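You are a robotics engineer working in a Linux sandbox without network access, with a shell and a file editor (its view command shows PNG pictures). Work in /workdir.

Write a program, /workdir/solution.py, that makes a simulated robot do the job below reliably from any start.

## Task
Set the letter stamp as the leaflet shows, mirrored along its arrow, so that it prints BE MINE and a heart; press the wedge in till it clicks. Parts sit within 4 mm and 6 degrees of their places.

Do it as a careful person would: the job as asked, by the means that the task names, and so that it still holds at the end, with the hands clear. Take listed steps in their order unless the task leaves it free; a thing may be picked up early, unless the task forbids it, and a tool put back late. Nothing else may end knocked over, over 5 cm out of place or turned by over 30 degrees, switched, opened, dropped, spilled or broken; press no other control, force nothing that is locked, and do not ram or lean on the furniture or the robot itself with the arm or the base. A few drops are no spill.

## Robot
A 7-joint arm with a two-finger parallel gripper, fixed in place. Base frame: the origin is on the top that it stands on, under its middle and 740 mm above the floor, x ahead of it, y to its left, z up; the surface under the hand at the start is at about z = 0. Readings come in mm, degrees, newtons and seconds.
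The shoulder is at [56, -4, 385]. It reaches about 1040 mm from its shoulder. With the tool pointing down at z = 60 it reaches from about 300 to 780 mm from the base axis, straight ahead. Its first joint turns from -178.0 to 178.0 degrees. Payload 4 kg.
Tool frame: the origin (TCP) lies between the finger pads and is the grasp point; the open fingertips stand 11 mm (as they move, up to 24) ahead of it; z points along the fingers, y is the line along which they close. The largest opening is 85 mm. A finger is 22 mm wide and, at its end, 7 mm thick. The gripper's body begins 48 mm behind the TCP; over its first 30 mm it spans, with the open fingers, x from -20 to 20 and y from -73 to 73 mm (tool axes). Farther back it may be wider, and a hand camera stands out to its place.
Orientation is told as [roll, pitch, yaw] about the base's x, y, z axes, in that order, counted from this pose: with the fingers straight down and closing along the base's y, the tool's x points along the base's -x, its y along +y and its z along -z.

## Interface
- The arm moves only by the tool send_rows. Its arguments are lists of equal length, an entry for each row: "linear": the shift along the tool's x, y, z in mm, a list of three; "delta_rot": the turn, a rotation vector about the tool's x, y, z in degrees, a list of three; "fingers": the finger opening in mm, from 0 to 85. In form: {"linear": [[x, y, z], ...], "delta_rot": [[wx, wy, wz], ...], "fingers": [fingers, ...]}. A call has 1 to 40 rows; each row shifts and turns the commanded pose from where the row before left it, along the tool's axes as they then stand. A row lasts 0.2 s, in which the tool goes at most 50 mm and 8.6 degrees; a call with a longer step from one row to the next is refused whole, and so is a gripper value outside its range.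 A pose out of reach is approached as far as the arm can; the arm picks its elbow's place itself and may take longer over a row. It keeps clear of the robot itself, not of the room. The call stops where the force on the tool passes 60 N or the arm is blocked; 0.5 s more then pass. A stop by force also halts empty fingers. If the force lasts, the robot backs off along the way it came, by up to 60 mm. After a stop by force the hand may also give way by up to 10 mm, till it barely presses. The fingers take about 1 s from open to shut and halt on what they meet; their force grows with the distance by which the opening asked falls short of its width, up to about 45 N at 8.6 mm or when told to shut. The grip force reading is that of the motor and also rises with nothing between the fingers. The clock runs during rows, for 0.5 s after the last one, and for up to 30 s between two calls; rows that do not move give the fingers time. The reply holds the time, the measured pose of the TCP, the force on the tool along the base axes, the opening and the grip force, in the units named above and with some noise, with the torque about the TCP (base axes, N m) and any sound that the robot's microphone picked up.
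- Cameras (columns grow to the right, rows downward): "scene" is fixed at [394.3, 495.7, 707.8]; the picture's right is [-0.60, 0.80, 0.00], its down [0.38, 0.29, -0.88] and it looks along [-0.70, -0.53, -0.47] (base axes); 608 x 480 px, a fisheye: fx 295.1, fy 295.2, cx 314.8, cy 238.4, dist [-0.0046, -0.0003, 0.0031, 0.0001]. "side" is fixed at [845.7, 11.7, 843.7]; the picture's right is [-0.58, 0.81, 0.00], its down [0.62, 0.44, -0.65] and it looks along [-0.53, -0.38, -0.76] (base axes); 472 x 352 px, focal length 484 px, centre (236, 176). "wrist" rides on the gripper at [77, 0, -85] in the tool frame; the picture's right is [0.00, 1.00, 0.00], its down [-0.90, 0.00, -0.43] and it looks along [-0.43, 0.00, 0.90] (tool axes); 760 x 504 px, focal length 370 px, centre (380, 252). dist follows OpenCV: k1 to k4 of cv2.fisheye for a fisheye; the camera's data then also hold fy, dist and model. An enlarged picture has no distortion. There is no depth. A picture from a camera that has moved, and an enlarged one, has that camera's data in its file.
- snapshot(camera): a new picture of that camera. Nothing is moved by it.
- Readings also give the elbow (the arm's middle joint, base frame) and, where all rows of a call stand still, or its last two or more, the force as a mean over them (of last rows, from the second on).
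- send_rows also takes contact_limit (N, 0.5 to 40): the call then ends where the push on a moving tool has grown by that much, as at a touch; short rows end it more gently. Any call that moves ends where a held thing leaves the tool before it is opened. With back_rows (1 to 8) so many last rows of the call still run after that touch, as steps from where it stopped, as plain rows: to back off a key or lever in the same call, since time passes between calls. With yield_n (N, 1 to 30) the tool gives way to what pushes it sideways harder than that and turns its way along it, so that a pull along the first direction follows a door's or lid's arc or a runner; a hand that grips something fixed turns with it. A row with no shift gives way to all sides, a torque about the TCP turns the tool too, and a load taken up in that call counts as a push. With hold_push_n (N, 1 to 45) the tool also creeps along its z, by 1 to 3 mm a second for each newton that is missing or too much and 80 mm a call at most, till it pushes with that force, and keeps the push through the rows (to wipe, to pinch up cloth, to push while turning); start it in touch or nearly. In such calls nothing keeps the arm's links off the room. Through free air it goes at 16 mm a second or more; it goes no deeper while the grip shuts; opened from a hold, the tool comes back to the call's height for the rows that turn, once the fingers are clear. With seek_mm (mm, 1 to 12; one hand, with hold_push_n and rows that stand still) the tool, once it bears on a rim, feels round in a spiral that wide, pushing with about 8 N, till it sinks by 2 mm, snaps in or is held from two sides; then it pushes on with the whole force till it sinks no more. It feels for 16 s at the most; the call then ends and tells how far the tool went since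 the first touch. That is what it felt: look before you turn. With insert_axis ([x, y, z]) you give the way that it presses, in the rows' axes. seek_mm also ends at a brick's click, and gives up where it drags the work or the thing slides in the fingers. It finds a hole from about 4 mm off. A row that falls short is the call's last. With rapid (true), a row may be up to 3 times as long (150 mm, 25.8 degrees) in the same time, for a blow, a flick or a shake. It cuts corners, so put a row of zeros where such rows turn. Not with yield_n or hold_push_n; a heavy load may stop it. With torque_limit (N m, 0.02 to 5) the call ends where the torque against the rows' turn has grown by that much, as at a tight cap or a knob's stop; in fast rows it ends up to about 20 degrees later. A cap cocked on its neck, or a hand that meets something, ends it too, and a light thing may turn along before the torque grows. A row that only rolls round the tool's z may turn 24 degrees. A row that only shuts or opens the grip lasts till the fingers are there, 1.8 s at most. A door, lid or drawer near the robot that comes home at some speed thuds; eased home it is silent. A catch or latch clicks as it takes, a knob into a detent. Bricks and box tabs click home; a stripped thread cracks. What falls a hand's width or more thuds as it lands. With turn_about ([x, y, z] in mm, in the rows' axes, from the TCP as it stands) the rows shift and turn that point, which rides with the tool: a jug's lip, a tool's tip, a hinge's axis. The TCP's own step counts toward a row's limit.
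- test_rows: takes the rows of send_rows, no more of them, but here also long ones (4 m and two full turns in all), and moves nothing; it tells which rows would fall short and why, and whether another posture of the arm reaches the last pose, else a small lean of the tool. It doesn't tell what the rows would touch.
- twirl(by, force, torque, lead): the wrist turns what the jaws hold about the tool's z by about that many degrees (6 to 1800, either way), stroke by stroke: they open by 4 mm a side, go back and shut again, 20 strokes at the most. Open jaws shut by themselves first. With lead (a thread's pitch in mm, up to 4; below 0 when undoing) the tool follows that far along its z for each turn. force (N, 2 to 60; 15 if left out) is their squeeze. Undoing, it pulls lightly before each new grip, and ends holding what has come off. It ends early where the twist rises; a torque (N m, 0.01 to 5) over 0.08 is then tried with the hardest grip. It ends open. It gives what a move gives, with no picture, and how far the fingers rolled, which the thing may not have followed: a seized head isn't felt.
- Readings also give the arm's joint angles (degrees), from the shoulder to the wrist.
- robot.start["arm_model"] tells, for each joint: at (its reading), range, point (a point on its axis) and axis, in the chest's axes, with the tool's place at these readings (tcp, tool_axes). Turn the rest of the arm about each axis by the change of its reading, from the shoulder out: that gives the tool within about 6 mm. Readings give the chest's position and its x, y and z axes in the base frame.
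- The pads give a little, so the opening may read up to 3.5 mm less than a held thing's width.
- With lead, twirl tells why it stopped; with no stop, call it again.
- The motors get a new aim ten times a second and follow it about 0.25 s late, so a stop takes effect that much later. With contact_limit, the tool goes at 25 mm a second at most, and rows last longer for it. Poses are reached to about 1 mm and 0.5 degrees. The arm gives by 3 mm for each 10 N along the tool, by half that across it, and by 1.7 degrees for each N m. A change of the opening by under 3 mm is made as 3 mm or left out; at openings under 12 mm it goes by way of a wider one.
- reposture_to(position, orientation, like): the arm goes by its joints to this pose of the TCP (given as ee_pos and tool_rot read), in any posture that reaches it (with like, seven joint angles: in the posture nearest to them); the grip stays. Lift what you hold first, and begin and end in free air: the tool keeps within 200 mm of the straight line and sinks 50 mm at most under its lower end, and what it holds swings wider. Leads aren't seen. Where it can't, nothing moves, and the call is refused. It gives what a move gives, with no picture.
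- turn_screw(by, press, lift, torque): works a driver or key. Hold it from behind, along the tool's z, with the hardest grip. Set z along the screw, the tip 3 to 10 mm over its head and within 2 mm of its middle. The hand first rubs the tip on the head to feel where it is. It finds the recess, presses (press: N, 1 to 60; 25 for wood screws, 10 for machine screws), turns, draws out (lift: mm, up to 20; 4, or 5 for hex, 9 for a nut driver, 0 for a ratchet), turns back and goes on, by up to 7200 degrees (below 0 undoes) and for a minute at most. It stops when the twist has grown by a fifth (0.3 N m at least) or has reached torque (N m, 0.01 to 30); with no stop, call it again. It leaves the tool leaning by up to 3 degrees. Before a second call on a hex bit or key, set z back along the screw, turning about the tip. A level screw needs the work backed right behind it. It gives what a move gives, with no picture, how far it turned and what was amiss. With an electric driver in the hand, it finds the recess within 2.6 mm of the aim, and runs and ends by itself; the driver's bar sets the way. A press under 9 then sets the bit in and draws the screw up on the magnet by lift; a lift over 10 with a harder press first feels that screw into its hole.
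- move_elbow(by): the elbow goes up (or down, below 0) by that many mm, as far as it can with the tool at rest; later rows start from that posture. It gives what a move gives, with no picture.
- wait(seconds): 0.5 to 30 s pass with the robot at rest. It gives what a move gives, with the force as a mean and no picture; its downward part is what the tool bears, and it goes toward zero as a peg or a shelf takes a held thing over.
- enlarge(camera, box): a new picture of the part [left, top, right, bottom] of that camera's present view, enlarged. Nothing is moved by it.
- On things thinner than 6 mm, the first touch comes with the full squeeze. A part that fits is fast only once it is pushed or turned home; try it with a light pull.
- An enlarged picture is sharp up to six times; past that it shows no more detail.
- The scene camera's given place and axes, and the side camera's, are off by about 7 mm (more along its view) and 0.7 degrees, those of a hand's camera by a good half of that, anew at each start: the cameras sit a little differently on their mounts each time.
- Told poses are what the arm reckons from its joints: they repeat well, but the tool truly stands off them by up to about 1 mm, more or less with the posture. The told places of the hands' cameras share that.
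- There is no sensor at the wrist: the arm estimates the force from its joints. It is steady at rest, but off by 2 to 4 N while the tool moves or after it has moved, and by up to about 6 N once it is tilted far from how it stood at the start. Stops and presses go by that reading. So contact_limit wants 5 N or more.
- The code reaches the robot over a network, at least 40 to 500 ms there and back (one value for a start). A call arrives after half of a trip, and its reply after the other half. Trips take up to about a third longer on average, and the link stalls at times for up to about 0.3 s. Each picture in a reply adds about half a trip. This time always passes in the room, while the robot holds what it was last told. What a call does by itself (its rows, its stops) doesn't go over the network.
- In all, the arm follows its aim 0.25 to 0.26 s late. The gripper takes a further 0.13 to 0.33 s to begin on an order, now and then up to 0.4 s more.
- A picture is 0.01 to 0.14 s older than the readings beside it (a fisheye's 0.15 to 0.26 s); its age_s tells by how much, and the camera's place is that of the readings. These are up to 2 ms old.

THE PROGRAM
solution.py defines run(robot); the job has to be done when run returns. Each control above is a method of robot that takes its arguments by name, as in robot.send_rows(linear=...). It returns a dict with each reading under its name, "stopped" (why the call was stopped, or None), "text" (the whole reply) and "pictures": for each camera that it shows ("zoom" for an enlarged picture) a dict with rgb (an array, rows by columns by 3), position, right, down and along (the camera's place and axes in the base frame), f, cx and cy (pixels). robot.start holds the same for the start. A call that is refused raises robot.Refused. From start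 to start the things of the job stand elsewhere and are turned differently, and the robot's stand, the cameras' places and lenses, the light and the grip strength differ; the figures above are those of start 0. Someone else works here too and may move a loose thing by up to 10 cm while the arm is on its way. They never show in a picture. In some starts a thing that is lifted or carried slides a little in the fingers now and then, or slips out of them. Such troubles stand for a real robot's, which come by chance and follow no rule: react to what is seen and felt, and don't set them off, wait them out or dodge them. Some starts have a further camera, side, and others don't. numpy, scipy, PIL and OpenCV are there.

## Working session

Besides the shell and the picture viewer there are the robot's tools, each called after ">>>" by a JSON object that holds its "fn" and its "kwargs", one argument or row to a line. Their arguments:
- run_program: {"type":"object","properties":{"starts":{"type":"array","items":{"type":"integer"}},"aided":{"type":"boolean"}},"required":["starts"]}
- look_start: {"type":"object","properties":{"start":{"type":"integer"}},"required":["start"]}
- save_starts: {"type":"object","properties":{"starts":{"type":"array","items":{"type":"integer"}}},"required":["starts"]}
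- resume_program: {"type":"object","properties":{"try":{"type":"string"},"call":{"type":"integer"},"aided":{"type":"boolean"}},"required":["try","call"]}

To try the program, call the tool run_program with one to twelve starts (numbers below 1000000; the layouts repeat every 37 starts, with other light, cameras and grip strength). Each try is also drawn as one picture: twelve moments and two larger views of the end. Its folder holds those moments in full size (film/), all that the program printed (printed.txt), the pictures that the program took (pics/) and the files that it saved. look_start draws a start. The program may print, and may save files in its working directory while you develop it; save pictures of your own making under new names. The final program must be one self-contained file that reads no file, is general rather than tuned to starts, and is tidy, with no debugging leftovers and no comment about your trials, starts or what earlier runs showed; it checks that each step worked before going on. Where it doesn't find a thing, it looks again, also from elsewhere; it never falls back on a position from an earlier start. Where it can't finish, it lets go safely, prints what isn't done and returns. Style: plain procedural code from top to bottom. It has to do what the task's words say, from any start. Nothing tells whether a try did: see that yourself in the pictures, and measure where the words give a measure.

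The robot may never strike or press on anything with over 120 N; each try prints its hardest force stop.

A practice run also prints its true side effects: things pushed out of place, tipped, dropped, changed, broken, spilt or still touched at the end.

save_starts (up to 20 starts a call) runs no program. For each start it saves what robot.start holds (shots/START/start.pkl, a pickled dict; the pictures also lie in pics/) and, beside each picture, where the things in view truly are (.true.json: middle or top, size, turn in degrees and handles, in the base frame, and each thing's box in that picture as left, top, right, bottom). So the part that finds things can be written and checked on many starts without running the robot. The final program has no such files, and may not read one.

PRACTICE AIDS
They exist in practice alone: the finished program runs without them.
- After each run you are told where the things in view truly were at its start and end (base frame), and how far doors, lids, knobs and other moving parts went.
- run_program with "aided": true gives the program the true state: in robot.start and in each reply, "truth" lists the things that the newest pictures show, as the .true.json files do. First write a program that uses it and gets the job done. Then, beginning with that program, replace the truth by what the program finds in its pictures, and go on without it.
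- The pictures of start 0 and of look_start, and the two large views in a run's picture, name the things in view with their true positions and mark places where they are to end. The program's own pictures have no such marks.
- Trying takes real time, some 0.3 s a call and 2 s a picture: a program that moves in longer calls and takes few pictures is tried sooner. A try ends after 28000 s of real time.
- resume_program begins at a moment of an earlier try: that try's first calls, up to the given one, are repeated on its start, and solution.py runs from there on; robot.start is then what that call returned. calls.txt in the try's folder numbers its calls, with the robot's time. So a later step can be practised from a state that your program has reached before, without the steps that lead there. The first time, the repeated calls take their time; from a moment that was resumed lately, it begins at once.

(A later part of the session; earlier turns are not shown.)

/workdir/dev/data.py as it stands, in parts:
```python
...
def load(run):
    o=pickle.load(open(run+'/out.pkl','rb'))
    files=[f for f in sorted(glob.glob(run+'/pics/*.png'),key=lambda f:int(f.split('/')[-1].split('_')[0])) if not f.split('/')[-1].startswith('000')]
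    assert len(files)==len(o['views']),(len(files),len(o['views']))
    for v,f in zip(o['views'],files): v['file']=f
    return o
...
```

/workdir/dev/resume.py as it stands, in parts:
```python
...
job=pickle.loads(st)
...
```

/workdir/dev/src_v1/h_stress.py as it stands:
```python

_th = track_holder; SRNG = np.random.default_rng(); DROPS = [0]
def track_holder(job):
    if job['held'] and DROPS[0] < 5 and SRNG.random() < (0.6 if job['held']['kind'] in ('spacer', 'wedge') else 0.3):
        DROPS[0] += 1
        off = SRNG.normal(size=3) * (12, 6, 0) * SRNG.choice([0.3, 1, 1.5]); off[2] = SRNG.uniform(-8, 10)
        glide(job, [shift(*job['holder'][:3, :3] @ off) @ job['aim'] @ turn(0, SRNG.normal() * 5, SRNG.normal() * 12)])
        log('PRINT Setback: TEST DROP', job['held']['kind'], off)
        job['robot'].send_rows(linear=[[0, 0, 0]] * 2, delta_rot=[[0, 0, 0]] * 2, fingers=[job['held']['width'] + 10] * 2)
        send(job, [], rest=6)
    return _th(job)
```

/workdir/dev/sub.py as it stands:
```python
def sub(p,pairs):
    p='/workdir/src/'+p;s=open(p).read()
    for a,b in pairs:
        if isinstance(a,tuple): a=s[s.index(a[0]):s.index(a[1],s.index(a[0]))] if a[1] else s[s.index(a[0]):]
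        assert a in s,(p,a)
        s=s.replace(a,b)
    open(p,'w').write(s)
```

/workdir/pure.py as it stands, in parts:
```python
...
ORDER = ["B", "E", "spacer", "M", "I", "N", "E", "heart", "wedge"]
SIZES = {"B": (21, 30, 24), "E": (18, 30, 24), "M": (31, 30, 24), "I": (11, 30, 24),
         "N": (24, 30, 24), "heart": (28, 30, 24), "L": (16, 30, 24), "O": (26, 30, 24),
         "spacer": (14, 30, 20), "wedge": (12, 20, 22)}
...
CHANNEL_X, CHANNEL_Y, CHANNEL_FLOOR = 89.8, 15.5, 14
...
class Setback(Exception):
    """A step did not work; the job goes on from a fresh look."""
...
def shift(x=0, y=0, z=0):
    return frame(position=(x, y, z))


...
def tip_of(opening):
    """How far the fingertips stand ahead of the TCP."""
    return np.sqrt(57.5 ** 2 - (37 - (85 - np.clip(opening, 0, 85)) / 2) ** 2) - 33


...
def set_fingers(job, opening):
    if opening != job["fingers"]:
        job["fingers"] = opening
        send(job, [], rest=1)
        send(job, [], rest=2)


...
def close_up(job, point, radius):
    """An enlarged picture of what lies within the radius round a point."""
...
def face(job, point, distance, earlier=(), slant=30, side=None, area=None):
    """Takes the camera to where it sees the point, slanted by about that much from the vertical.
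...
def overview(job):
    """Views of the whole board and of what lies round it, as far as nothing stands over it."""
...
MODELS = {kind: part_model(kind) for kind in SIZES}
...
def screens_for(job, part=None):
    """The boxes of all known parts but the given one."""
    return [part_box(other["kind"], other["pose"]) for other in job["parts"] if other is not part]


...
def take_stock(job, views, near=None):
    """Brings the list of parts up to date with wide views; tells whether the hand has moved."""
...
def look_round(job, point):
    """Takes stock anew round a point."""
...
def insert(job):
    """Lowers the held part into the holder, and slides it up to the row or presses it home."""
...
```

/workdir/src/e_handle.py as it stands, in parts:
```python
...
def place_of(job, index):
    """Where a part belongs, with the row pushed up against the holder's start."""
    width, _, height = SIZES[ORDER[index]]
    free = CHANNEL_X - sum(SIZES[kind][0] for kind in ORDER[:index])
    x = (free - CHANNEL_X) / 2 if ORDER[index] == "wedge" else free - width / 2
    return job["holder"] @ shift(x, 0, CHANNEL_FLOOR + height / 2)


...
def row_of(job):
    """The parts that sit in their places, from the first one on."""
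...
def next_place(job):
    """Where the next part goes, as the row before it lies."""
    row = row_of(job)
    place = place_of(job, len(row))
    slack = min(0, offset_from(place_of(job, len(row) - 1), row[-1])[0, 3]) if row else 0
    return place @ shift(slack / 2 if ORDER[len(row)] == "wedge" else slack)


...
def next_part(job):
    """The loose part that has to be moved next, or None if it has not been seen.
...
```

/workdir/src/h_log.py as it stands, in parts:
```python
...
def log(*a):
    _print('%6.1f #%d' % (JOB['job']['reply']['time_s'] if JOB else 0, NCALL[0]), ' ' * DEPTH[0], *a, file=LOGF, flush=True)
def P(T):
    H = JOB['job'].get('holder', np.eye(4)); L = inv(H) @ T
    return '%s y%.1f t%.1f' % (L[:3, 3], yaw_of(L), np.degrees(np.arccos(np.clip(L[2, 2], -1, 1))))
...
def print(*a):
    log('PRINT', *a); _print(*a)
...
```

```bash
cd /workdir && sed -n 341,700p src/e_handle.py
```

```text
        send(job, [stroke @ job["aim"]], step=4, contact_limit=15)
        glide(job, [shift(z=20) @ job["aim"]], step=15)
    glide(job, [shift(z=30) @ job["aim"]])


def track_holder(job, view):
    """Corrects the holder's pose by a near view, and notices if it has been moved."""
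    pose, found = align(HOLDER_EDGES, [dict(view, screens=screens_for(job))], job["holder"],
                        (3, 2, 1.5, 1, 0.8), (1, 1, 0.01, 0.01, 0.01, 1))
    if found < 0.7:
        job["lost"] = True
        raise Setback("the holder is no longer where it was")
    for part in row_of(job):
        part["pose"] = pose @ inv(job["holder"]) @ part["pose"]
    job["holder"] = pose


def next_place(job):
    """Where the next part goes, as the row before it lies."""
    row = row_of(job)
    place = place_of(job, len(row))
    slack = min(0, offset_from(place_of(job, len(row) - 1), row[-1])[0, 3]) if row else 0
    return place @ shift(slack / 2 if ORDER[len(row)] == "wedge" else slack)


def press(job):
    """Pushes down harder and harder till a click is heard, then eases off."""
    for force in (12, 20, 28, 36, 44):
        if not job["clicked"]:
            send(job, [], rest=8, hold_push_n=force)
    send(job, [], rest=12, hold_push_n=4)


def insert(job):
    """Lowers the held part into the holder, and slides it up to the row or presses it home."""
    part = job["held"]
    kind, height = part["kind"], CARRY_HEIGHT - CHANNEL_FLOOR
    gap = {"heart": 1.3, "wedge": 0}.get(kind, 2.5)
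    travel(job, next_place(job) @ shift(-gap, 0, height) @ inv(part["in_hand"]))
    job["clicked"] = False
    for x, y in ((0, 0), (-0.8, 0.7), (-0.8, -0.7), (0.8, 0)):
        track_holder(job, snapshot(job))
        if not look_in_hand(job):
            raise Setback(f"the {kind} is not to be made out in the fingers")
        place = next_place(job)
        tool = place @ shift(x - gap, y) @ inv(part["in_hand"])
        room = clearance([tool], hand_boxes(part["width"] + 2), room_boxes(job))
        if tool[2, 2] > -0.96 or room < -1:
            raise Setback(f"the {kind} has slid in the fingers")
        glide(job, [shift(z=height - 10) @ tool])
        trim(job, shift(z=height - 10) @ tool)
        if lower(job, tool) < (9 if kind == "wedge" else 2.5):
            break
        glide(job, [shift(z=height) @ tool], step=15)
    else:
        job["doubts"].append(place[:3, 3])
        raise Setback(f"the {kind} does not go into the holder")
    if kind == "wedge":
        press(job)
    else:
        lower(job, place_of(job, len(row_of(job))) @ shift(1) @ inv(part["in_hand"]), 6)
    part = {"kind": kind, "pose": place, "sure": True}
    job["parts"].append(part)
    job["checked"] &= kind not in ("heart", "wedge")
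    let_go(job)
    if not seated(job, part):
        doubt(job, part)
        raise Setback(f"the {kind} does not sit in its place")


def fit_in_row(job, part, view, spin):
    """Like fit_level, for a part that may sit a little farther along the holder, and turned."""
    guesses = [part["pose"] @ shift(x) @ turn(z=spin) for x in (0, 1.5, -1.5, 3, -3)]
    return max((fit_level(job, part, [view], guess) for guess in guesses), key=lambda fit: fit[1])


def seated(job, part):
    """Tells whether a part is still in the holder, and notes it if it is the wrong way round."""
    point, views = part["pose"][:3, 3], []
    for _ in range(3):
        eye = (job["tool"] @ CAMERA)[:3, 3]
        if views or norm(eye - point) > 220 or not in_view(job, job["tool"], point[None])[0]:
            set_fingers(job, 85)
            face(job, point, 180, views, slant=15)
        views.append(close_up(job, point, 30))
        right, wrong = (fit_in_row(job, part, views[-1], spin) for spin in (0, 180))
        if right[1] > max(0.52, wrong[1] - 0.04) or wrong[1] > max(0.65, right[1] + 0.12):
            part["pose"] = right[0] if right[1] > wrong[1] - 0.04 else wrong[0]
            return True
    return False


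def press_wedge(job):
    """Presses on the top of the wedge with the shut fingers, keeping them off the heart."""
    top = shift(*row_of(job)[-1]["pose"][:2, 3], CHANNEL_FLOOR + SIZES["wedge"][2] + tip_of(0))
    tools = [top @ frame(job["holder"][:3, :3]) @ shift(4 - PAD) @ turn(z=spin) @ DOWN
             for spin in (0, 180)]
    tool = min(tools, key=lambda pose: not reachable(job, [pose]))
    set_fingers(job, 0)
    travel(job, shift(z=30) @ tool)
    trim(job, shift(z=30) @ tool)
    lower(job, tool)
    press(job)
    glide(job, [shift(z=APPROACH) @ tool], step=15)
    set_fingers(job, 85)
    job["checked"] = False
    if not job["clicked"]:
        raise Setback("the wedge did not click")


# --------------------------------------------------------------------------------------- the job

MOST_STEPS, MOST_SETBACKS = 200, 16


def loose_parts(job):
    """The known parts that are not in the row."""
    row = row_of(job)
    return [part for part in job["parts"] if not any(part is other for other in row)]


def check_holder(job):
    """Goes to see whether the holder is still where it was."""
    top = job["holder"] @ shift(z=HOLDER_TOP)
    set_fingers(job, 85)
    face(job, top[:3, 3], 215, slant=15, area=patch(top, HOLDER_X, HOLDER_Y))
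    track_holder(job, close_up(job, top[:3, 3], 100))


def check_row(job):
    """Looks at each part of the row; tells whether all of them sit in their places."""
    row = row_of(job)
    for part in row:
        if not seated(job, part):
            doubt(job, part)
    return len(row_of(job)) == len(row)


def strays(job):
    """The parts that lie in or on the holder and are not in their places."""
    return [part for part in loose_parts(job)
            if ground_under(job, part["pose"][:3, 3]) == CHANNEL_FLOOR]


def next_part(job):
    """The loose part that has to be moved next, or None if it has not been seen.

    A stray part comes first, then the one that the row needs, and failing that one whose letter
    could not be read.
    """
    kind = ORDER[len(row_of(job))]
    if strays(job):
        return min(strays(job),
                   key=lambda part: carry(inv(job["holder"]), part["pose"][:3, 3]) @ (1, 0, -9))
    found = [part for part in loose_parts(job)
             if part["kind"] == kind or kind in GLYPHS and not part["sure"]]
    return min(found, default=None, key=lambda part: (part["kind"] != kind, not part["sure"],
                                                      turns_to_go(kind, part["pose"]) + whim(job)))


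def way_at(job, part):
    """What to move, and by which plan, where a part on the board is hemmed in; or None.

    A neighbour is taken out of the way, or else the fingers go right up to the leaflet's edge.
    """
    for other in loose_parts(job):
        near = other is not part and apart(other["pose"], part["pose"])[0] < 90
        if near and other["kind"] in ORDER and "staged" not in other:
            plan = staging_plan(dict(job, blocked=job["blocked"] + [part["pose"][:3, 3]]), other)
            if plan:
                return other, plan
    return part, staging_plan(dict(job, leaflet_width=job["leaflet_width"] - 5), part)


def set_next_part(job):
    """Brings the next part of the row one move nearer to its place."""
    if job["setbacks"] or strays(job):
        check_holder(job)
    kind, part = ORDER[len(row_of(job))], next_part(job)
    if part is None:
        job["examined"] = []
        set_fingers(job, 85)
        take_stock(job, overview(job))
        if next_part(job) is None:
            raise Setback(f"the {kind} is not to be found")
        return
    job["checked"] &= not strays(job)
    ready = part["kind"] == kind and part["sure"] and (job["setbacks"] < 3 or "staged" in part)
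    plan = ready and setting_plan(job, part, part["pose"]) or staging_plan(job, part)
    if not plan and not strays(job):
        part, plan = way_at(job, part)
    if not plan or job["misses"] >= 2:
        job["barred"], job["misses"] = [], 0
        drag(job, part)
        raise Setback(f"there was no way to take hold of the {part['kind']}")
    if not pick_up(job, part, plan):
        return
    if "stage" in plan:
        put_down(job, plan["stage"])
    else:
        insert(job)
        job["setbacks"] = 0
    job["barred"] = []


def free_hand(job):
    """Draws the hand back from where a step has left it."""
    if job["way_out"] is not None:
        way_out, job["way_out"] = job["way_out"], None
        set_fingers(job, min(85, max(job["fingers"], round(job["reply"]["opening"]) + 8)))
        send(job, [way_out], step=10)
    if job["aim"][2, 3] < 75:
        send(job, [shift(z=75 - job["aim"][2, 3]) @ job["aim"]], step=15)


def start_afresh(job):
    """Finds everything anew; the parts of the row are looked for where they were in the holder."""
    if job["parts"]:
        job["kept"] = [dict(part, pose=inv(job["holder"]) @ part["pose"]) for part in row_of(job)]
    job.update(parts=[], examined=[], doubts=[], blocked=[], barred=[], checked=False)
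    views = find_bearings(job)
    job["parts"] = [dict(part, pose=job["holder"] @ part["pose"]) for part in job["kept"]]
    job["lost"] = False
    take_stock(job, views)


def take_step(job):
    """Does what is due next; tells whether the job is done."""
    free_hand(job)
    mend_posture(job)
    placed = 0 if job["lost"] else len(row_of(job))
    if job["held"]:
        put_aside(job)
    elif job["lost"]:
        start_afresh(job)
    elif job["doubts"]:
        look_round(job, job["doubts"].pop())
    elif not job["checked"] and (placed == len(ORDER) or not strays(job)):
        job["checked"] = check_row(job)
    elif placed < len(ORDER) and job["clicked"]:
        for part in strays(job):
            doubt(job, part)
        job["doubts"].append(place_of(job, placed)[:3, 3])
        raise Setback(f"the wedge has clicked, but the {ORDER[placed]} is not seen in its place")
    elif placed < len(ORDER):
        set_next_part(job)
    elif not job["clicked"]:
        press_wedge(job)
    else:
        return True
    return False


def withdraw(job):
    """Lets go of what may still be held, low over what is under it, and lifts the hand clear."""
    free_hand(job)
    if job["held"]:
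        lower(job, shift(z=-job["aim"][2, 3]) @ job["aim"])
        let_go(job)
    send(job, [shift(z=max(0, 160 - job["aim"][2, 3])) @ job["aim"]])


def start_job(robot):
    """All that the program keeps in mind."""
    start = robot.start
    arm = np.array(start["arm_model"]["point"]) @ start["chest axes"] + start["chest position"]
    job = {
        "robot": robot,
        "random": np.random.default_rng(),
        "shoulder": np.array([*arm[0, :2], arm[1, 2]]),
        "mount": np.eye(4),                     # how far the camera is off its told pose
        "balance": np.zeros(3, np.float32),     # the camera's colour gains, as logarithms
        "fingers": 85,                          # the opening last asked for
        "held": None,                           # the part in the fingers
        "way_out": None,                        # the pose to draw back to from among the parts
        "parts": [],                            # the parts that are known to lie about or to be set
        "kept": [],                             # the row, in the holder's frame, while that is lost
        "examined": [],                         # places that have had a close look
        "doubts": [],                           # places that need a new look
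        "blocked": [],                          # places where a part could not be put down
        "barred": [],                           # poses that the tool failed to come to
        "setbacks": 0,                          # how many there were since the last part was set
        "misses": 0,                            # how many grips in a row have failed
        "lost": True,                           # the holder has to be found
        "stuck": False,                         # the arm has to change its posture
        "checked": False,                       # the row was seen to be right as it now stands
        "clicked": False,                       # the wedge was heard to click home
    }
    take_reading(job, start)
    job["aim"] = job["tool"]
    return job


def left_to_do(job):
    """Tells in words which steps of the job are not done."""
    placed = 0 if job["lost"] else len(row_of(job))
    steps = [f"setting the {kind}" for kind in ORDER[placed:]]
    if not job["clicked"]:
        steps.append("pressing the wedge home")
    return ", ".join(steps or ["checking the row"])


def run(robot):
    """Takes step after step, and goes on from a fresh look where one of them fails."""
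    job, done = start_job(robot), False
    for _ in range(MOST_STEPS):
        try:
            done = take_step(job)
        except (Setback, robot.Refused) as setback:
            print("Setback:", setback)
            job["setbacks"] += 1
        if done or job["setbacks"] > MOST_SETBACKS:
            break
    try:
        withdraw(job)
    except (Setback, robot.Refused) as setback:
        print("Setback:", setback)
    if done:
        print("The stamp is set, and its wedge has clicked home.")
    else:
        print(f"Not done: {left_to_do(job)}.")
```

```bash
cd /workdir && awk '$1>1900' runs/039_start35/log.txt | cut -c1-220 | head -150
```

```text
1902.6 #1301   > examine  [-162.9  -96.    18. ]
1911.3 #1308    recognise [wedge@[-163.   -97.4   19. ] y-77.4 t0.1 f0.86 c273 m2.29 | wedge@[-163.   -97.4   18.9] y102.6 t0.1 f0.86 c273 m2.28 | wedge@[-162.6  -97.8   24. ] y103.0 t179.6 f0.39 c281 m1.86]
1911.3 #1308  LOOP
1911.3 #1308  > pick_up  wedge@[-163.   -97.4   19. ] y-77.4 t0.0 plan w20 o36 stage False
1924.1 #1316   fit_level wedge [-162.8  -97.2   19. ] y-77.2 t0.0 0.91
1924.1 #1317   strange_spots []
1931.4 #1321   lower 0.6 [1.2, 1.3, 2.4] None
1938.1 #1326  > insert 
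1944.5 #1331   PRINT Setback: TEST DROP wedge [-1.6  0.6 -0.2]
1948.4 #1333   ! insert the wedge slipped out of the fingers
1948.4 #1333  PRINT Setback: the wedge slipped out of the fingers
1948.4 #1333  LOOP
1948.4 #1333  > look_round  [-83.3  -0.2   0. ]
1955.1 #1339   strange_spots [[-237.5  150.8   15. ] | [-207.5  150.9   15. ] | [-177.5  151.    15. ]]
1955.1 #1339   > examine  [-177.5  151.    15. ]
1958.8 #1342   > examine  [-207.5  150.9   15. ]
1961.3 #1345   > examine  [-237.5  150.8   15. ]
1963.6 #1348  LOOP
1968.8 #1352  fit_level B [78.6  0.6 26. ] y-0.0 t0.0 0.84
1968.8 #1352  fit_level B [78.6  0.6 26. ] y-0.0 t0.0 0.84
1968.8 #1352  fit_level B [78.5  0.6 26. ] y-0.0 t0.0 0.84
1968.8 #1352  fit_level B [81.9  0.6 26. ] y0.2 t0.0 0.38
1968.8 #1352  fit_level B [78.5  0.6 26. ] y-0.0 t0.0 0.84
1968.8 #1352  fit_level B [78.6  0.6 26. ] y-179.9 t0.0 0.57
1968.8 #1352  fit_level B [81.2  0.6 26. ] y180.0 t0.0 0.41
1968.8 #1352  fit_level B [77.4  0.6 26. ] y-179.9 t0.0 0.52
1968.8 #1352  fit_level B [81.9  0.6 26. ] y-179.7 t0.0 0.43
1968.8 #1352  fit_level B [77.4  0.6 26. ] y-179.5 t0.0 0.48
1968.8 #1353  fit_level E [59.1  0.4 26. ] y0.2 t0.0 0.78
1968.8 #1353  fit_level E [61.   0.4 26. ] y-0.2 t0.0 0.57
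1968.8 #1353  fit_level E [58.9  0.4 26. ] y-0.3 t0.0 0.76
1968.8 #1353  fit_level E [62.9  0.5 26. ] y0.9 t0.0 0.47
1968.8 #1353  fit_level E [55.7  0.4 26. ] y0.1 t0.0 0.45
1968.8 #1353  fit_level E [59.1  0.5 26. ] y-180.0 t0.0 0.62
1968.8 #1353  fit_level E [61.   0.5 26. ] y179.8 t0.0 0.53
1968.8 #1353  fit_level E [58.7  0.5 26. ] y179.8 t0.0 0.58
1968.8 #1353  fit_level E [61.4  0.5 26. ] y-179.4 t0.0 0.48
1968.8 #1353  fit_level E [57.5  0.5 26. ] y-179.7 t0.0 0.50
1968.8 #1354  fit_level spacer [43.3  0.5 24. ] y0.3 t0.0 0.76
1968.8 #1354  fit_level spacer [46.4  0.6 24. ] y-0.1 t0.0 0.44
1968.8 #1354  fit_level spacer [43.3  0.5 24. ] y0.3 t0.0 0.76
1968.8 #1354  fit_level spacer [48.2  0.6 24. ] y-1.3 t0.0 0.39
1968.8 #1354  fit_level spacer [42.7  0.5 24. ] y-0.5 t0.0 0.74
1968.8 #1354  fit_level spacer [43.3  0.5 24. ] y-179.7 t0.0 0.76
1968.8 #1354  fit_level spacer [46.4  0.5 24. ] y-179.6 t0.0 0.46
1968.8 #1354  fit_level spacer [43.2  0.5 24. ] y-179.8 t0.0 0.76
1968.8 #1354  fit_level spacer [48.5  0.5 24. ] y-179.7 t0.0 0.38
1968.8 #1354  fit_level spacer [42.7  0.5 24. ] y179.7 t0.0 0.76
1972.8 #1357  fit_level M [20.3  0.2 26. ] y0.1 t0.0 0.84
1972.8 #1357  fit_level M [20.4  0.2 26. ] y0.1 t0.0 0.84
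1972.8 #1357  fit_level M [20.3  0.2 26. ] y-0.0 t0.0 0.84
1972.8 #1357  fit_level M [24.5  0.2 26. ] y0.1 t0.0 0.39
1972.8 #1357  fit_level M [20.2  0.2 26. ] y-0.0 t0.0 0.84
1972.8 #1357  fit_level M [20.4  0.2 26. ] y180.0 t0.0 0.63
1972.8 #1357  fit_level M [20.3  0.2 26. ] y180.0 t0.0 0.63
1972.8 #1357  fit_level M [20.3  0.2 26. ] y-180.0 t0.0 0.64
1972.8 #1357  fit_level M [24.7  0.2 26. ] y-180.0 t0.0 0.39
1972.8 #1357  fit_level M [20.3  0.2 26. ] y180.0 t0.0 0.63
1972.8 #1358  fit_level I [-0.7  0.6 26. ] y-0.0 t0.0 0.75
1972.8 #1358  fit_level I [ 2.8  0.5 26. ] y-0.6 t0.0 0.47
1972.8 #1358  fit_level I [-0.7  0.5 26. ] y-0.1 t0.0 0.75
1972.8 #1358  fit_level I [ 3.   0.5 26. ] y-1.3 t0.0 0.49
1972.8 #1358  fit_level I [-4.3  0.6 26. ] y-0.4 t0.0 0.46
1972.8 #1358  fit_level I [-0.7  0.6 26. ] y179.9 t0.0 0.76
1972.8 #1358  fit_level I [ 2.8  0.5 26. ] y179.2 t0.0 0.48
1972.8 #1358  fit_level I [-0.7  0.5 26. ] y179.8 t0.0 0.76
1972.8 #1358  fit_level I [ 3.   0.5 26. ] y178.7 t0.0 0.49
1972.8 #1358  fit_level I [-4.3  0.6 26. ] y179.6 t0.0 0.46
1972.8 #1359  fit_level N [-18.    0.8  26. ] y0.1 t0.0 0.73
1972.8 #1359  fit_level N [-18.2   0.7  26. ] y0.7 t0.0 0.69
1972.8 #1359  fit_level N [-18.6   0.7  26. ] y0.1 t0.0 0.70
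1972.8 #1359  fit_level N [-13.7   0.7  26. ] y-0.2 t0.0 0.48
1972.8 #1359  fit_level N [-18.6   0.7  26. ] y0.1 t0.0 0.70
1972.8 #1359  fit_level N [-18.7   0.8  26. ] y-179.8 t0.0 0.67
1972.8 #1359  fit_level N [-14.9   0.7  26. ] y-180.0 t0.0 0.43
1972.8 #1359  fit_level N [-18.7   0.8  26. ] y-179.8 t0.0 0.67
1972.8 #1359  fit_level N [-14.1   0.7  26. ] y-179.9 t0.0 0.50
1972.8 #1359  fit_level N [-18.7   0.8  26. ] y-179.8 t0.0 0.67
1976.7 #1362  fit_level E [-39.3   0.3  26. ] y-0.1 t0.0 0.74
1976.7 #1362  fit_level E [-37.2   0.3  26. ] y-0.1 t0.0 0.54
1976.7 #1362  fit_level E [-39.4   0.3  26. ] y-0.1 t0.0 0.74
1976.7 #1362  fit_level E [-35.6   0.3  26. ] y-0.1 t0.0 0.46
1976.7 #1362  fit_level E [-42.3   0.3  26. ] y0.4 t0.0 0.46
1976.7 #1362  fit_level E [-38.8   0.3  26. ] y-179.4 t0.0 0.51
1976.7 #1362  fit_level E [-37.3   0.3  26. ] y180.0 t0.0 0.51
1976.7 #1362  fit_level E [-39.4   0.3  26. ] y179.7 t0.0 0.55
1976.7 #1362  fit_level E [-36.9   0.3  26. ] y180.0 t0.0 0.48
1976.7 #1362  fit_level E [-42.2   0.3  26. ] y179.3 t0.0 0.50
1976.7 #1363  fit_level heart [-62.1  -0.   26. ] y-0.1 t0.0 0.94
1976.7 #1363  fit_level heart [-62.1  -0.   26. ] y-0.1 t0.0 0.94
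1976.7 #1363  fit_level heart [-62.2  -0.   26. ] y-0.1 t0.0 0.94
1976.7 #1363  fit_level heart [-62.1  -0.   26. ] y-0.1 t0.0 0.94
1976.7 #1363  fit_level heart [-62.2  -0.   26. ] y-0.1 t0.0 0.94
1976.7 #1363  fit_level heart [-62.1  -0.   26. ] y179.9 t0.0 0.58
1976.7 #1363  fit_level heart [-59.7  -0.   26. ] y179.9 t0.0 0.45
1976.7 #1363  fit_level heart [-62.4  -0.   26. ] y179.6 t0.0 0.55
1976.7 #1363  fit_level heart [-58.3  -0.   26. ] y180.0 t0.0 0.45
1976.7 #1363  fit_level heart [-63.7  -0.   26. ] y179.8 t0.0 0.46
1976.7 #1363  LOOP
1985.3 #1369  track_holder 0.91
1985.3 #1369  > overview 
2012.0 #1390  strange_spots []
2012.0 #1390  PRINT Setback: the wedge is not to be found
2012.0 #1390  LOOP
2016.7 #1393  track_holder 0.91
2016.7 #1393  > overview 
2040.7 #1413  strange_spots [[ 267.3 -140.1   15. ] | [-85.2   0.8  15. ]]
2040.7 #1413  > examine  [-85.2   0.8  15. ]
2048.5 #1419   recognise [E@[-73.2   1.2  30.2] y-5.6 t90.7 f0.57 c226 m2.02 | N@[-72.8  -1.5  28.2] y89.5 t81.1 f0.42 c244 m1.99 | E@[-78.4  -0.   25.8] y33.4 t121.8 f0.46 c232 m1.95]
2058.1 #1425   recognise [I@[-77.1  -0.5  28.3] y-40.8 t95.0 f0.51 c223 m1.99 | E@[-74.   -0.7  29.2] y-0.4 t90.0 f0.57 c208 m1.95 | L@[-73.8  -0.6  30.4] y2.6 t90.2 f0.53 c211 m1.93]
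2058.1 #1425  > examine  [ 267.3 -140.1   15. ]
2068.4 #1431  LOOP
2075.4 #1437  track_holder 0.94
2075.4 #1437  staging_plan plan w30 o40 stage [-91.1  94.2  13.5] y-73.5 t90.0
2075.4 #1437  > pick_up  I@[-76.8  -0.1  28.3] y-40.8 t95.0 plan w30 o40 stage [-91.1  94.2  13.5] y-73.5 t90.0
2097.3 #1445   fit_level I [-78.8   0.1  28.3] y-42.7 t95.0 0.81
2097.3 #1446   strange_spots [[-145.2  145.1   15. ] | [-101.2  143.2   15. ] | [-73.2 141.2  15. ]]
2104.9 #1450   lower 0.8 [0.8, 0.7, 1.5] None
2110.1 #1454   ! pick_up the fingers did not get hold of the I
2110.1 #1454  PRINT Setback: the fingers did not get hold of the I
2110.1 #1454  LOOP
2114.4 #1457  > look_round  [-78.8   0.1  28.3]
2122.8 #1463   strange_spots [[-286.3 -231.3   15. ] | [-84.9   1.2  15. ]]
2122.8 #1463   > examine  [-84.9   1.2  15. ]
2129.5 #1469    recognise [O@[-74.5  -0.7  22.7] y-1.2 t154.1 f0.50 c247 m1.93 | B@[-72.5   0.4  27.9] y88.6 t171.8 f0.46 c254 m1.93 | L@[-78.3   0.3  26.1] y121.9 t107.5 f0.47 c248 m1.90]
2136.4 #1473    recognise [I@[-76.7   0.2  26.6] y-164.4 t77.2 f0.49 c227 m1.95 | L@[-77.2   0.2  25.7] y122.0 t72.8 f0.49 c224 m1.93 | I@[-75.4   0.2  24.6] y132.6 t96.2 f0.56 c212 m1.93]
2144.6 #1477    recognise [L@[-76.6   0.2  26.4] y119.6 t74.6 f0.43 c251 m1.93 | wedge@[-82.5   0.2  26.5] y179.3 t1.4 f0.74 c192 m1.88 | I@[-77.9   1.4  30.4] y7.3 t76.9 f0.43 c241 m1.86]
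2144.6 #1477   > examine  [-286.3 -231.3   15. ]
2155.7 #1482  LOOP
2161.6 #1486  fit_level B [79.2  0.8 26. ] y0.1 t0.0 0.79
2161.6 #1486  fit_level B [79.2  0.8 26. ] y0.1 t0.0 0.79
2161.6 #1486  fit_level B [79.2  0.8 26. ] y0.1 t0.0 0.79
2161.6 #1486  fit_level B [79.2  0.8 26. ] y0.1 t0.0 0.79
2161.6 #1486  fit_level B [74.9  0.7 26. ] y0.1 t0.0 0.37
2161.6 #1486  fit_level B [78.2  0.8 26. ] y180.0 t0.0 0.45
2161.6 #1486  fit_level B [79.6  0.8 26. ] y-179.9 t0.0 0.46
2161.6 #1486  fit_level B [77.7  0.7 26. ] y180.0 t0.0 0.43
2161.6 #1486  fit_level B [81.8  0.8 26. ] y-179.8 t0.0 0.33
2161.6 #1486  fit_level B [76.5  0.7 26. ] y179.9 t0.0 0.39
2161.6 #1487  fit_level E [59.7  0.4 26. ] y-0.0 t0.0 0.78
2161.6 #1487  fit_level E [59.8  0.4 26. ] y-0.0 t0.0 0.78
2161.6 #1487  fit_level E [57.1  0.4 26. ] y0.1 t0.0 0.43
2161.6 #1487  fit_level E [62.3  0.4 26. ] y0.2 t0.0 0.44
2161.6 #1487  fit_level E [57.   0.4 26. ] y-0.0 t0.0 0.43
2161.6 #1487  fit_level E [59.3  0.5 26. ] y-178.9 t0.0 0.53
2161.6 #1487  fit_level E [59.7  0.4 26. ] y180.0 t0.0 0.57
2161.6 #1487  fit_level E [58.1  0.5 26. ] y-179.8 t0.0 0.41
2161.6 #1487  fit_level E [61.8  0.5 26. ] y-179.6 t0.0 0.44
2161.6 #1487  fit_level E [56.9  0.5 26. ] y-180.0 t0.0 0.45
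2161.6 #1488  fit_level spacer [43.9  0.5 24. ] y0.2 t0.0 0.74
```

```bash
cd /workdir && cat src/h_log.py src/h_stress.py dev/replay.py dev/resume.py; ls runs | tail -30
```

```text
import pickle, time, traceback, functools
LOGF = open('log.txt', 'w'); JOB = {}; VIEWS = []; NCALL = [0]; DEPTH = [0]
np.set_printoptions(precision=1, suppress=True, linewidth=200)
_print = print
def log(*a):
    _print('%6.1f #%d' % (JOB['job']['reply']['time_s'] if JOB else 0, NCALL[0]), ' ' * DEPTH[0], *a, file=LOGF, flush=True)
def P(T):
    H = JOB['job'].get('holder', np.eye(4)); L = inv(H) @ T
    return '%s y%.1f t%.1f' % (L[:3, 3], yaw_of(L), np.degrees(np.arccos(np.clip(L[2, 2], -1, 1))))
def brief(x):
    if isinstance(x, dict):
        if 'robot' in x or 'logs' in x: return ''
        if 'kind' in x: return '%s@%s%s' % (x['kind'], P(x['pose']), ' f%.2f c%d m%.2f' % (x['found'], x['cover'], x['merit']) if 'merit' in x else '')
        if 'grip' in x: return 'plan w%d o%d stage %s' % (x['width'], x['opening'], 'stage' in x and P(x['stage']))
    if isinstance(x, np.ndarray) and x.shape == (4, 4): return P(x)
    if isinstance(x, np.ndarray) and x.shape == (3,): return str(carry(inv(JOB['job'].get('holder', np.eye(4))), x))
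    if isinstance(x, (list, tuple)): return '[' + ' | '.join(brief(y) for y in x[:3] if not isinstance(y, str)) + ']'
    return '%.2f' % x if isinstance(x, float) else str(x)
def trace(name, enter=False, after=None):
    f = globals()[name]
    def g(*a, **k):
        if enter: log('>', name, *[brief(x) for x in a]); DEPTH[0] += 1
        try: r = f(*a, **k)
        except Exception as e:
            if enter: log('!', name, e)
            raise
        finally: DEPTH[0] -= enter
        if after: log(name, after(r, *a))
        elif not enter: log(name, brief(r))
        return r
    globals()[name] = g
for n in 'drag examine pick_up put_down put_aside insert press_wedge start_afresh look_round overview'.split(): trace(n, True)
for n in 'recognise staging_plan strange_spots'.split(): trace(n)
LAST = [0]; _align = align
def align(*a):
    r = _align(*a); LAST[0] = r[1]; return r
trace('fit_level', after=lambda r, job, part, *a: '%s %s %.2f' % (part['kind'], P(r[0]), r[1]))
trace('fit_holder', after=lambda r, *a: '%.2f' % r[1])
trace('lower', after=lambda r, job, *a: '%.1f %s %s' % (r, job['reply']['wrist_force'], job['reply']['stopped']))
_lih = look_in_hand
def look_in_hand(job):
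    b = job['held']['in_hand']; r = _lih(job); a = job['held']['in_hand']
    log('in hand', r, a[:3, 3] - b[:3, 3], turn_of(a @ inv(b)), '%.2f' % LAST[0], job['reply']['opening']); return r
trace('track_holder', after=lambda *a: '%.2f' % LAST[0])
_mv = make_view
def make_view(job, picture):
    v = _mv(job, picture)
    VIEWS.append({k: x for k, x in v.items() if k != 'logs'} | {'balance': job['balance'].copy(), 'call': NCALL[0], 'tool': job['tool'], 'state': pickle.dumps({k: v for k, v in job.items() if k not in ('robot', 'reply')}), 'reply': {k: v for k, v in job['reply'].items() if k != 'pictures'}})
    return v
TRUTH = {}
def print(*a):
    log('PRINT', *a); _print(*a)
class Spy:
    def __init__(s, r): s.j = s.p = np.zeros(3); s.r = r; s.start = r.start; s.Refused = r.Refused
    def __getattr__(s, n):
        def f(**k):
            NCALL[0] += 1; r = getattr(s.r, n)(**k)
            if n == 'reposture_to': log('REPOSTURE', np.round(s.j), np.round(r['joint angles']))
            if n == 'move_elbow' and abs(r['joint angles'][2]) > 35: log('elbow', np.round(s.j), np.round(r['joint angles']), np.subtract(r['ee_pos'], s.p))
            if 'joint angles' in r:
                s.j = np.array(r['joint angles']); s.p = r['ee_pos']
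                if abs(s.j[2]) > 45 or s.j[5] < -15 or abs(s.j[4]) > 130 or abs(s.j[6]) > 170: log('POSTURE', np.round(s.j))
            for t in r.get('truth', []): TRUTH[t['name'], tuple(np.round(np.array(t['centre']) / 1))] = t
            if r.get('stopped'): log('STOP', r['stopped'][:52], r['wrist_force'], r['opening'])
            extra = [l for l in r['text'].split('\n') if any(w in l.lower() for w in ('sound', 'click', 'thud', 'short', 'heard'))]
            if extra: log('TEXT', extra, r.get('heard'))
            return r
        return f
_sj = start_job
RESUME = None; STATES = {}
def start_job(robot):
    job = JOB['job'] = _sj(Spy(robot))
    if RESUME:
        import base64; old = pickle.loads(base64.b64decode(RESUME))
        job.update({k: v for k, v in old.items() if k not in ('tool',)})
    return job
_tu = take_step
def take_step(job):
    STATES[NCALL[0]] = pickle.dumps({k: v for k, v in job.items() if k not in ('robot', 'reply')}); log('LOOP'); return _tu(job)
_send = send
def send(job, poses, *a, **k):
    r = _send(job, poses, *a, **k)
    if r and 'fell short' in r: log('SHORT', np.round(apart(poses[-1], job['tool'])) if len(poses) else '', np.round(job['reply']['joint angles']), job['reply']['text'][:200].replace('\n', ' '))
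    return r
_run = run
def run(robot):
    t0 = time.process_time()
    try: _run(robot)
    except Exception: print(traceback.format_exc()[-300:]); log(traceback.format_exc())
    job = JOB['job']; print('row', len(row_of(job)) if 'holder' in job else None, 'cpu', round(time.process_time() - t0))
    pickle.dump({'states': STATES, 'views': VIEWS, 'job': {k: v for k, v in job.items() if k != 'robot'}}, open('out.pkl', 'wb'))

_th = track_holder; SRNG = np.random.default_rng(); DROPS = [0]
def track_holder(job, view):
    if job['held'] and DROPS[0] < 5 and SRNG.random() < (0.6 if job['held']['kind'] in ('spacer', 'wedge') else 0.3):
        DROPS[0] += 1
        off = SRNG.normal(size=3) * (12, 6, 0) * SRNG.choice([0.3, 1, 1.5]); off[2] = SRNG.uniform(-8, 10)
        glide(job, [shift(*job['holder'][:3, :3] @ off) @ job['aim'] @ turn(0, SRNG.normal() * 5, SRNG.normal() * 12)])
        log('PRINT Setback: TEST DROP', job['held']['kind'], off)
        job['robot'].send_rows(linear=[[0, 0, 0]] * 2, delta_rot=[[0, 0, 0]] * 2, fingers=[job['held']['width'] + 10] * 2)
        send(job, [], rest=6)
    return _th(job, view)
import sys,re,glob;sys.path.insert(0,'dev');sys.path.insert(0,'.')
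from data import *
from pure import *
def replay(run,call):
    o=load('runs/'+run);V=o['views'];L=open('runs/'+run+'/log.txt').read().split('\n')
    c0=[int(l.split()[1][1:]) for l in L if '> examine' in l and int(l.split()[1][1:])<call][-1]
    vs=[full(v) for v in V if c0<v['call']<=call];job=pickle.loads(vs[-1]['state']);point=job['examined'][-1]
    for v in vs: add_evidence(job,v,point,screens_for(job))
    F=recognise(job,vs,point)
    print(run,call,len(vs),' | '.join('%s t%.0f f%.2f m%.2f'%(f['kind'],np.degrees(np.arccos(np.clip(f['pose'][2,2],-1,1))),f['found'],f['merit']) for f in F[:4]))
if __name__=='__main__':
    for a in sys.argv[1:]: r,c=a.split('#');replay(r,int(c))
import sys,pickle,base64,os
run,call=sys.argv[1],int(sys.argv[2]);o=pickle.load(open('runs/'+run+'/out.pkl','rb'))
if call in o.get('states',{}): st=o['states'][call]
else: st=[v for v in o['views'] if v['call']==call][0]['state']; print('view state',list(o.get('states',{})))
job=pickle.loads(st)
if len(sys.argv)>3: exec(sys.argv[3])
print([p['kind'] for p in job['parts']])
os.system('sh build.sh');open('solution.py','a').write('\nRESUME=%r\n'%base64.b64encode(pickle.dumps(job)))
025_start25
025_start26
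026_start15
026_start17
026_start30
026_start33
027_start17
028_start13
029_start13
030_start13
031_start27
031_start28
031_start29
031_start34
031_start35
031_start5
031_start8
032_start5
033_start29
034_start5
035_start5
036_start5
037_start5
038_start29
039_start16
039_start27
039_start29
039_start35
039_start5
039_start8
```

```bash
cd /workdir && awk '$1>2160' runs/039_start35/log.txt | grep -v fit_level | cut -c1-260 | head -80; ls runs/039_start35/pics | tail -5; cat dev/data.py
```

```text
2166.9 #1495  LOOP
2171.7 #1498  track_holder 0.91
2171.7 #1498  > overview 
2207.2 #1525  strange_spots [[ 251.3 -150.4   15. ] | [ 231.4 -170.5   15. ] | [ 209.4 -200.5   15. ]]
2207.2 #1525  > examine  [ 209.4 -200.5   15. ]
2215.2 #1530  > examine  [ 231.4 -170.5   15. ]
2218.1 #1533  > examine  [ 251.3 -150.4   15. ]
2223.3 #1537  PRINT Setback: the wedge is not to be found
2223.3 #1537  LOOP
2231.5 #1543  track_holder 0.91
2231.5 #1543  > overview 
2260.0 #1567  strange_spots [[-85.2   0.9  15. ]]
2260.0 #1567  > examine  [-85.2   0.9  15. ]
2267.5 #1573   recognise [I@[-77.5   0.5  25.3] y144.4 t77.2 f0.54 c308 m1.97 | I@[-80.2  -0.3  26.2] y13.6 t112.7 f0.51 c294 m1.87 | L@[-77.7   1.2  25.2] y162.6 t52.4 f0.49 c284 m1.80]
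2277.9 #1578   recognise [L@[-74.4  -0.8  31.5] y2.4 t90.2 f0.50 c251 m1.97 | E@[-75.1  -1.   29. ] y-2.8 t90.0 f0.52 c248 m1.97 | I@[-75.2  -2.2  30.2] y-177.2 t89.7 f0.61 c221 m1.91]
2277.9 #1578  LOOP
2286.8 #1582  track_holder 0.95
2286.8 #1582  staging_plan plan w24 o40 stage [-19.4  94.5  16. ] y135.0 t90.0
2286.8 #1582  > pick_up  L@[-74.3  -0.4  31.5] y2.4 t90.2 plan w24 o40 stage [-19.4  94.5  16. ] y135.0 t90.0
2307.5 #1591   strange_spots [[-157.5  147.1   15. ] | [-129.5  145.2   15. ] | [-101.5  145.3   15. ]]
2312.7 #1593   lower 0.5 [1.6, 1.8, 1.7] None
2319.6 #1598  > put_down  [-19.4  94.5  16. ] y135.0 t90.0
2322.1 #1601   in hand False [0. 0. 0.] [0. 0. 0.] 0.31 20.0
2324.9 #1604   STOP stopped in row 12: the force on the tool changed by  [1.2, 1.2, 2.7] 20.0
2328.0 #1605   STOP stopped in row 3: the force on the tool changed by a [1.6, 0.8, 1.8] 20.0
2329.3 #1605   lower 8.1 [1.6, 0.8, 1.8] stopped in row 3: the force on the tool changed by as much as was asked; the commanded pose now lies on the row's line, as far along as the tool got
2337.0 #1611   > examine  [-19.4  94.5  18. ]
2344.5 #1617    recognise [wedge@[-28.2  95.1  18.6] y179.8 t0.2 f0.85 c292 m2.22 | wedge@[-28.2  95.2  18.6] y-0.2 t0.2 f0.85 c292 m2.22 | wedge@[-28.3  96.5  19.7] y179.0 t91.6 f0.47 c278 m1.78]
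2344.5 #1617  LOOP
2355.1 #1630  LOOP
2363.0 #1634  POSTURE [-46.  62. -53.  84.  35.  58.  60.]
2373.7 #1639  track_holder 0.93
2373.7 #1639  > pick_up  wedge@[-28.1  95.2  19. ] y179.9 t0.0 plan w20 o36 stage False
2383.9 #1647   strange_spots []
2391.5 #1651   lower 0.6 [1.7, 1.0, 2.1] None
2398.1 #1656  > insert 
2400.6 #1659   track_holder 0.92
2400.6 #1660   in hand True [ 0.2 -0.1  1.5] [ 0.  -0.7 -0. ] 0.76 20.0
2407.4 #1664   lower 0.6 [2.0, 1.9, 4.0] None
2409.7 #1666   TEXT ['heard: snap'] snap
2420.5 #1672  LOOP
2433.7 #1689  LOOP
2435.9 #1690  PRINT The stamp is set, and its wedge has clicked home.
2435.9 #1690  PRINT row 9 cpu 144
984_zoom.png
985_wrist.json
985_wrist.png
999_wrist.json
999_wrist.png
import pickle,glob,cv2,numpy as np
def load(run):
    o=pickle.load(open(run+'/out.pkl','rb'))
    files=[f for f in sorted(glob.glob(run+'/pics/*.png'),key=lambda f:int(f.split('/')[-1].split('_')[0])) if not f.split('/')[-1].startswith('000')]
    assert len(files)==len(o['views']),(len(files),len(o['views']))
    for v,f in zip(o['views'],files): v['file']=f
    return o
def full(v):
    rgb=cv2.imread(v['file'])[...,::-1].copy()
    return dict(v,rgb=rgb,logs=np.log(cv2.GaussianBlur(rgb.astype(np.float32),(0,0),.8)+8)+v['balance'])
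KIND={'letter b block':'B','letter e block':'E','letter m block':'M','letter i block':'I','letter n block':'N','letter l block':'L','letter o block':'O','heart block':'heart','dark spacer block':'spacer','yellow wedge':'wedge'}
```

```bash
cd /workdir && cat > /tmp/v1.py <<'E'
import sys;sys.path.insert(0,'dev');sys.path.insert(0,'.')
from data import *
o=load('runs/039_start35');V=o['views']
sel=[v for v in V if 1333<v['call']<=1339 or 1413<v['call']<=1425 or 1463<v['call']<=1477]
ims=[cv2.resize(cv2.imread(v['file']),(570,378)) for v in sel][:9]
print([(v['call'],v['file'].split('/')[-1]) for v in sel])
while len(ims)%3: ims.append(ims[0]*0)
cv2.imwrite('/tmp/m.png',np.vstack([np.hstack(ims[i:i+3]) for i in range(0,len(ims),3)]))
E
python3 /tmp/v1.py
```

```text
[(1339, '1409_wrist.png'), (1416, '1487_zoom.png'), (1419, '1490_zoom.png'), (1425, '1496_zoom.png'), (1466, '1538_zoom.png'), (1469, '1541_zoom.png'), (1473, '1545_zoom.png'), (1477, '1549_zoom.png')]
```

View /tmp/m.png

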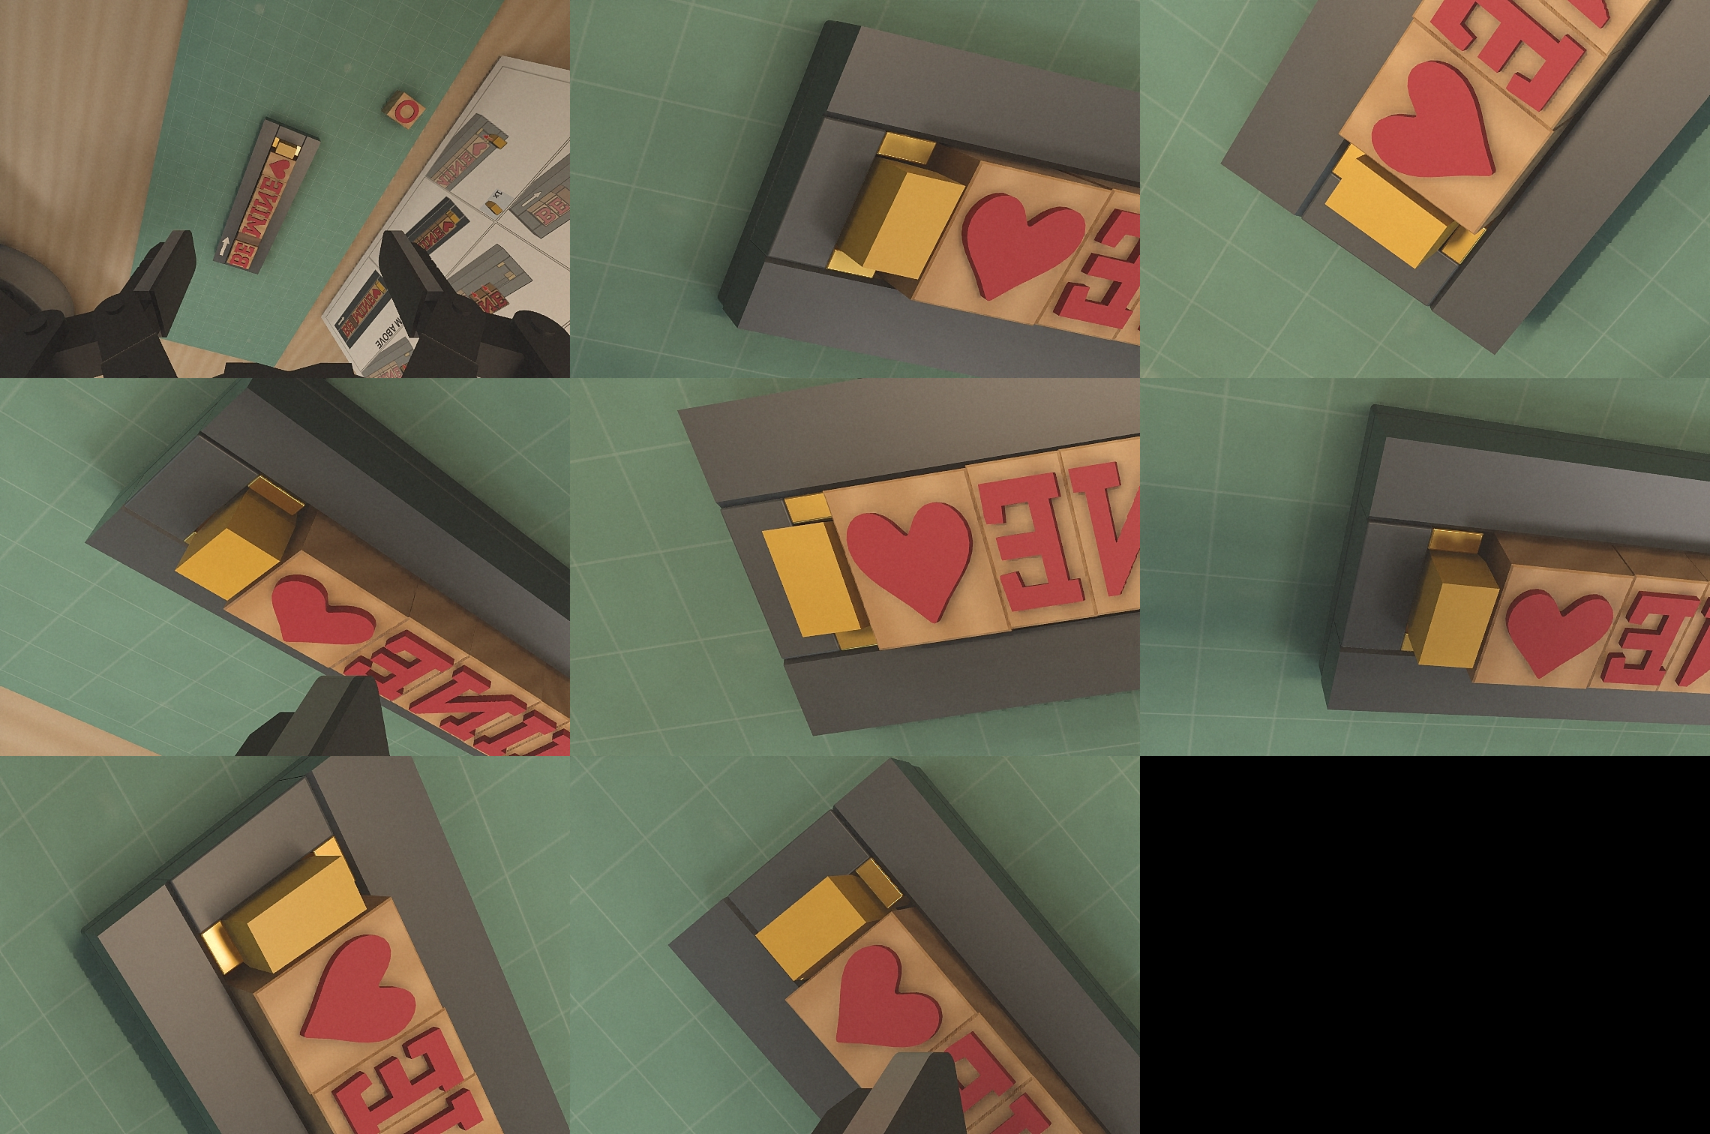

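```bash
cd /workdir && cp -r src dev/src_v2 && cat dev/sub.py && cat > /tmp/p.py <<'E'
import sys;sys.path.insert(0,'dev')
from sub import sub
sub('e_handle.py',[
('''def press_wedge(job):
    """Presses on the top of the wedge with the shut fingers, keeping them off the heart."""
    top = shift(*row_of(job)[-1]["pose"][:2, 3], CHANNEL_FLOOR + SIZES["wedge"][2] + tip_of(0))
''','''def look_in_slot(job):
    """Takes note of a missing wedge that has fallen into its slot, where wide views miss it."""
    if len(row_of(job)) != len(ORDER) - 1 or any(part["kind"] == "wedge" for part in job["parts"]):
        return
    place, views = next_place(job), []
    set_fingers(job, 85)
    for _ in range(2):
        face(job, place[:3, 3], 180, views, slant=15)
        views.append(dict(close_up(job, place[:3, 3], 30), screens=screens_for(job)))
    fits = [align(MODELS["wedge"]["edges"], views, place @ shift(z=z), (2.5, 2, 1.5, 1, 0.7, 0.6),
                  (3, 3, 3, 5, 5, 5)) for z in (0, 3, 6)]
    pose, found = max(fits, key=lambda fit: fit[1])
    if found > 0.6:
        job["parts"].append({"kind": "wedge", "pose": pose, "sure": True})


def press_wedge(job):
    """Presses on the top of the wedge with the shut fingers, keeping them off the heart."""
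    wedge = row_of(job)[-1]
    top = shift(*wedge["pose"][:2, 3], CHANNEL_FLOOR + SIZES["wedge"][2] + tip_of(0))
'''),
('''    if not job["clicked"]:
        raise Setback("the wedge did not click")
''','''    if not job["clicked"]:
        raise Setback("the wedge did not click")
    wedge["pose"] = place_of(job, len(ORDER) - 1)
'''),
('''def set_next_part(job):
''','''def search(job):
    """Looks all over for the part that the row needs next."""
    placed, job["examined"] = len(row_of(job)), []
    look_in_slot(job)
    set_fingers(job, 85)
    take_stock(job, overview(job))
    if len(row_of(job)) == placed and next_part(job) is None:
        raise Setback(f"the {ORDER[placed]} is not to be found")


def set_next_part(job):
'''),
('''        job["examined"] = []
        set_fingers(job, 85)
        take_stock(job, overview(job))
        if next_part(job) is None:
            raise Setback(f"the {kind} is not to be found")
        return
''','''        search(job)
        return
'''),
('''    elif job["doubts"]:
        look_round(''','''    elif job["doubts"]:
        look_in_slot(job)
        look_round('''),
])
E
python3 /tmp/p.py && cat >> src/h_log.py <<'E'
_lis = look_in_slot
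def look_in_slot(job):
    global align
    old = align; seen = []
    def spy(*a):
        r = old(*a); seen.append('%s %.2f' % (P(r[0]), r[1])); return r
    align = spy
    try: _lis(job)
    finally: align = old
    if seen: log('SLOT', seen)
E
python3 dev/resume.py 039_start35 1333
```

```text
def sub(p,pairs):
    p='/workdir/src/'+p;s=open(p).read()
    for a,b in pairs:
        if isinstance(a,tuple): a=s[s.index(a[0]):s.index(a[1],s.index(a[0]))] if a[1] else s[s.index(a[0]):]
        assert a in s,(p,a)
        s=s.replace(a,b)
    open(p,'w').write(s)
['B', 'O', 'L', 'E', 'spacer', 'M', 'I', 'N', 'E', 'heart']
```

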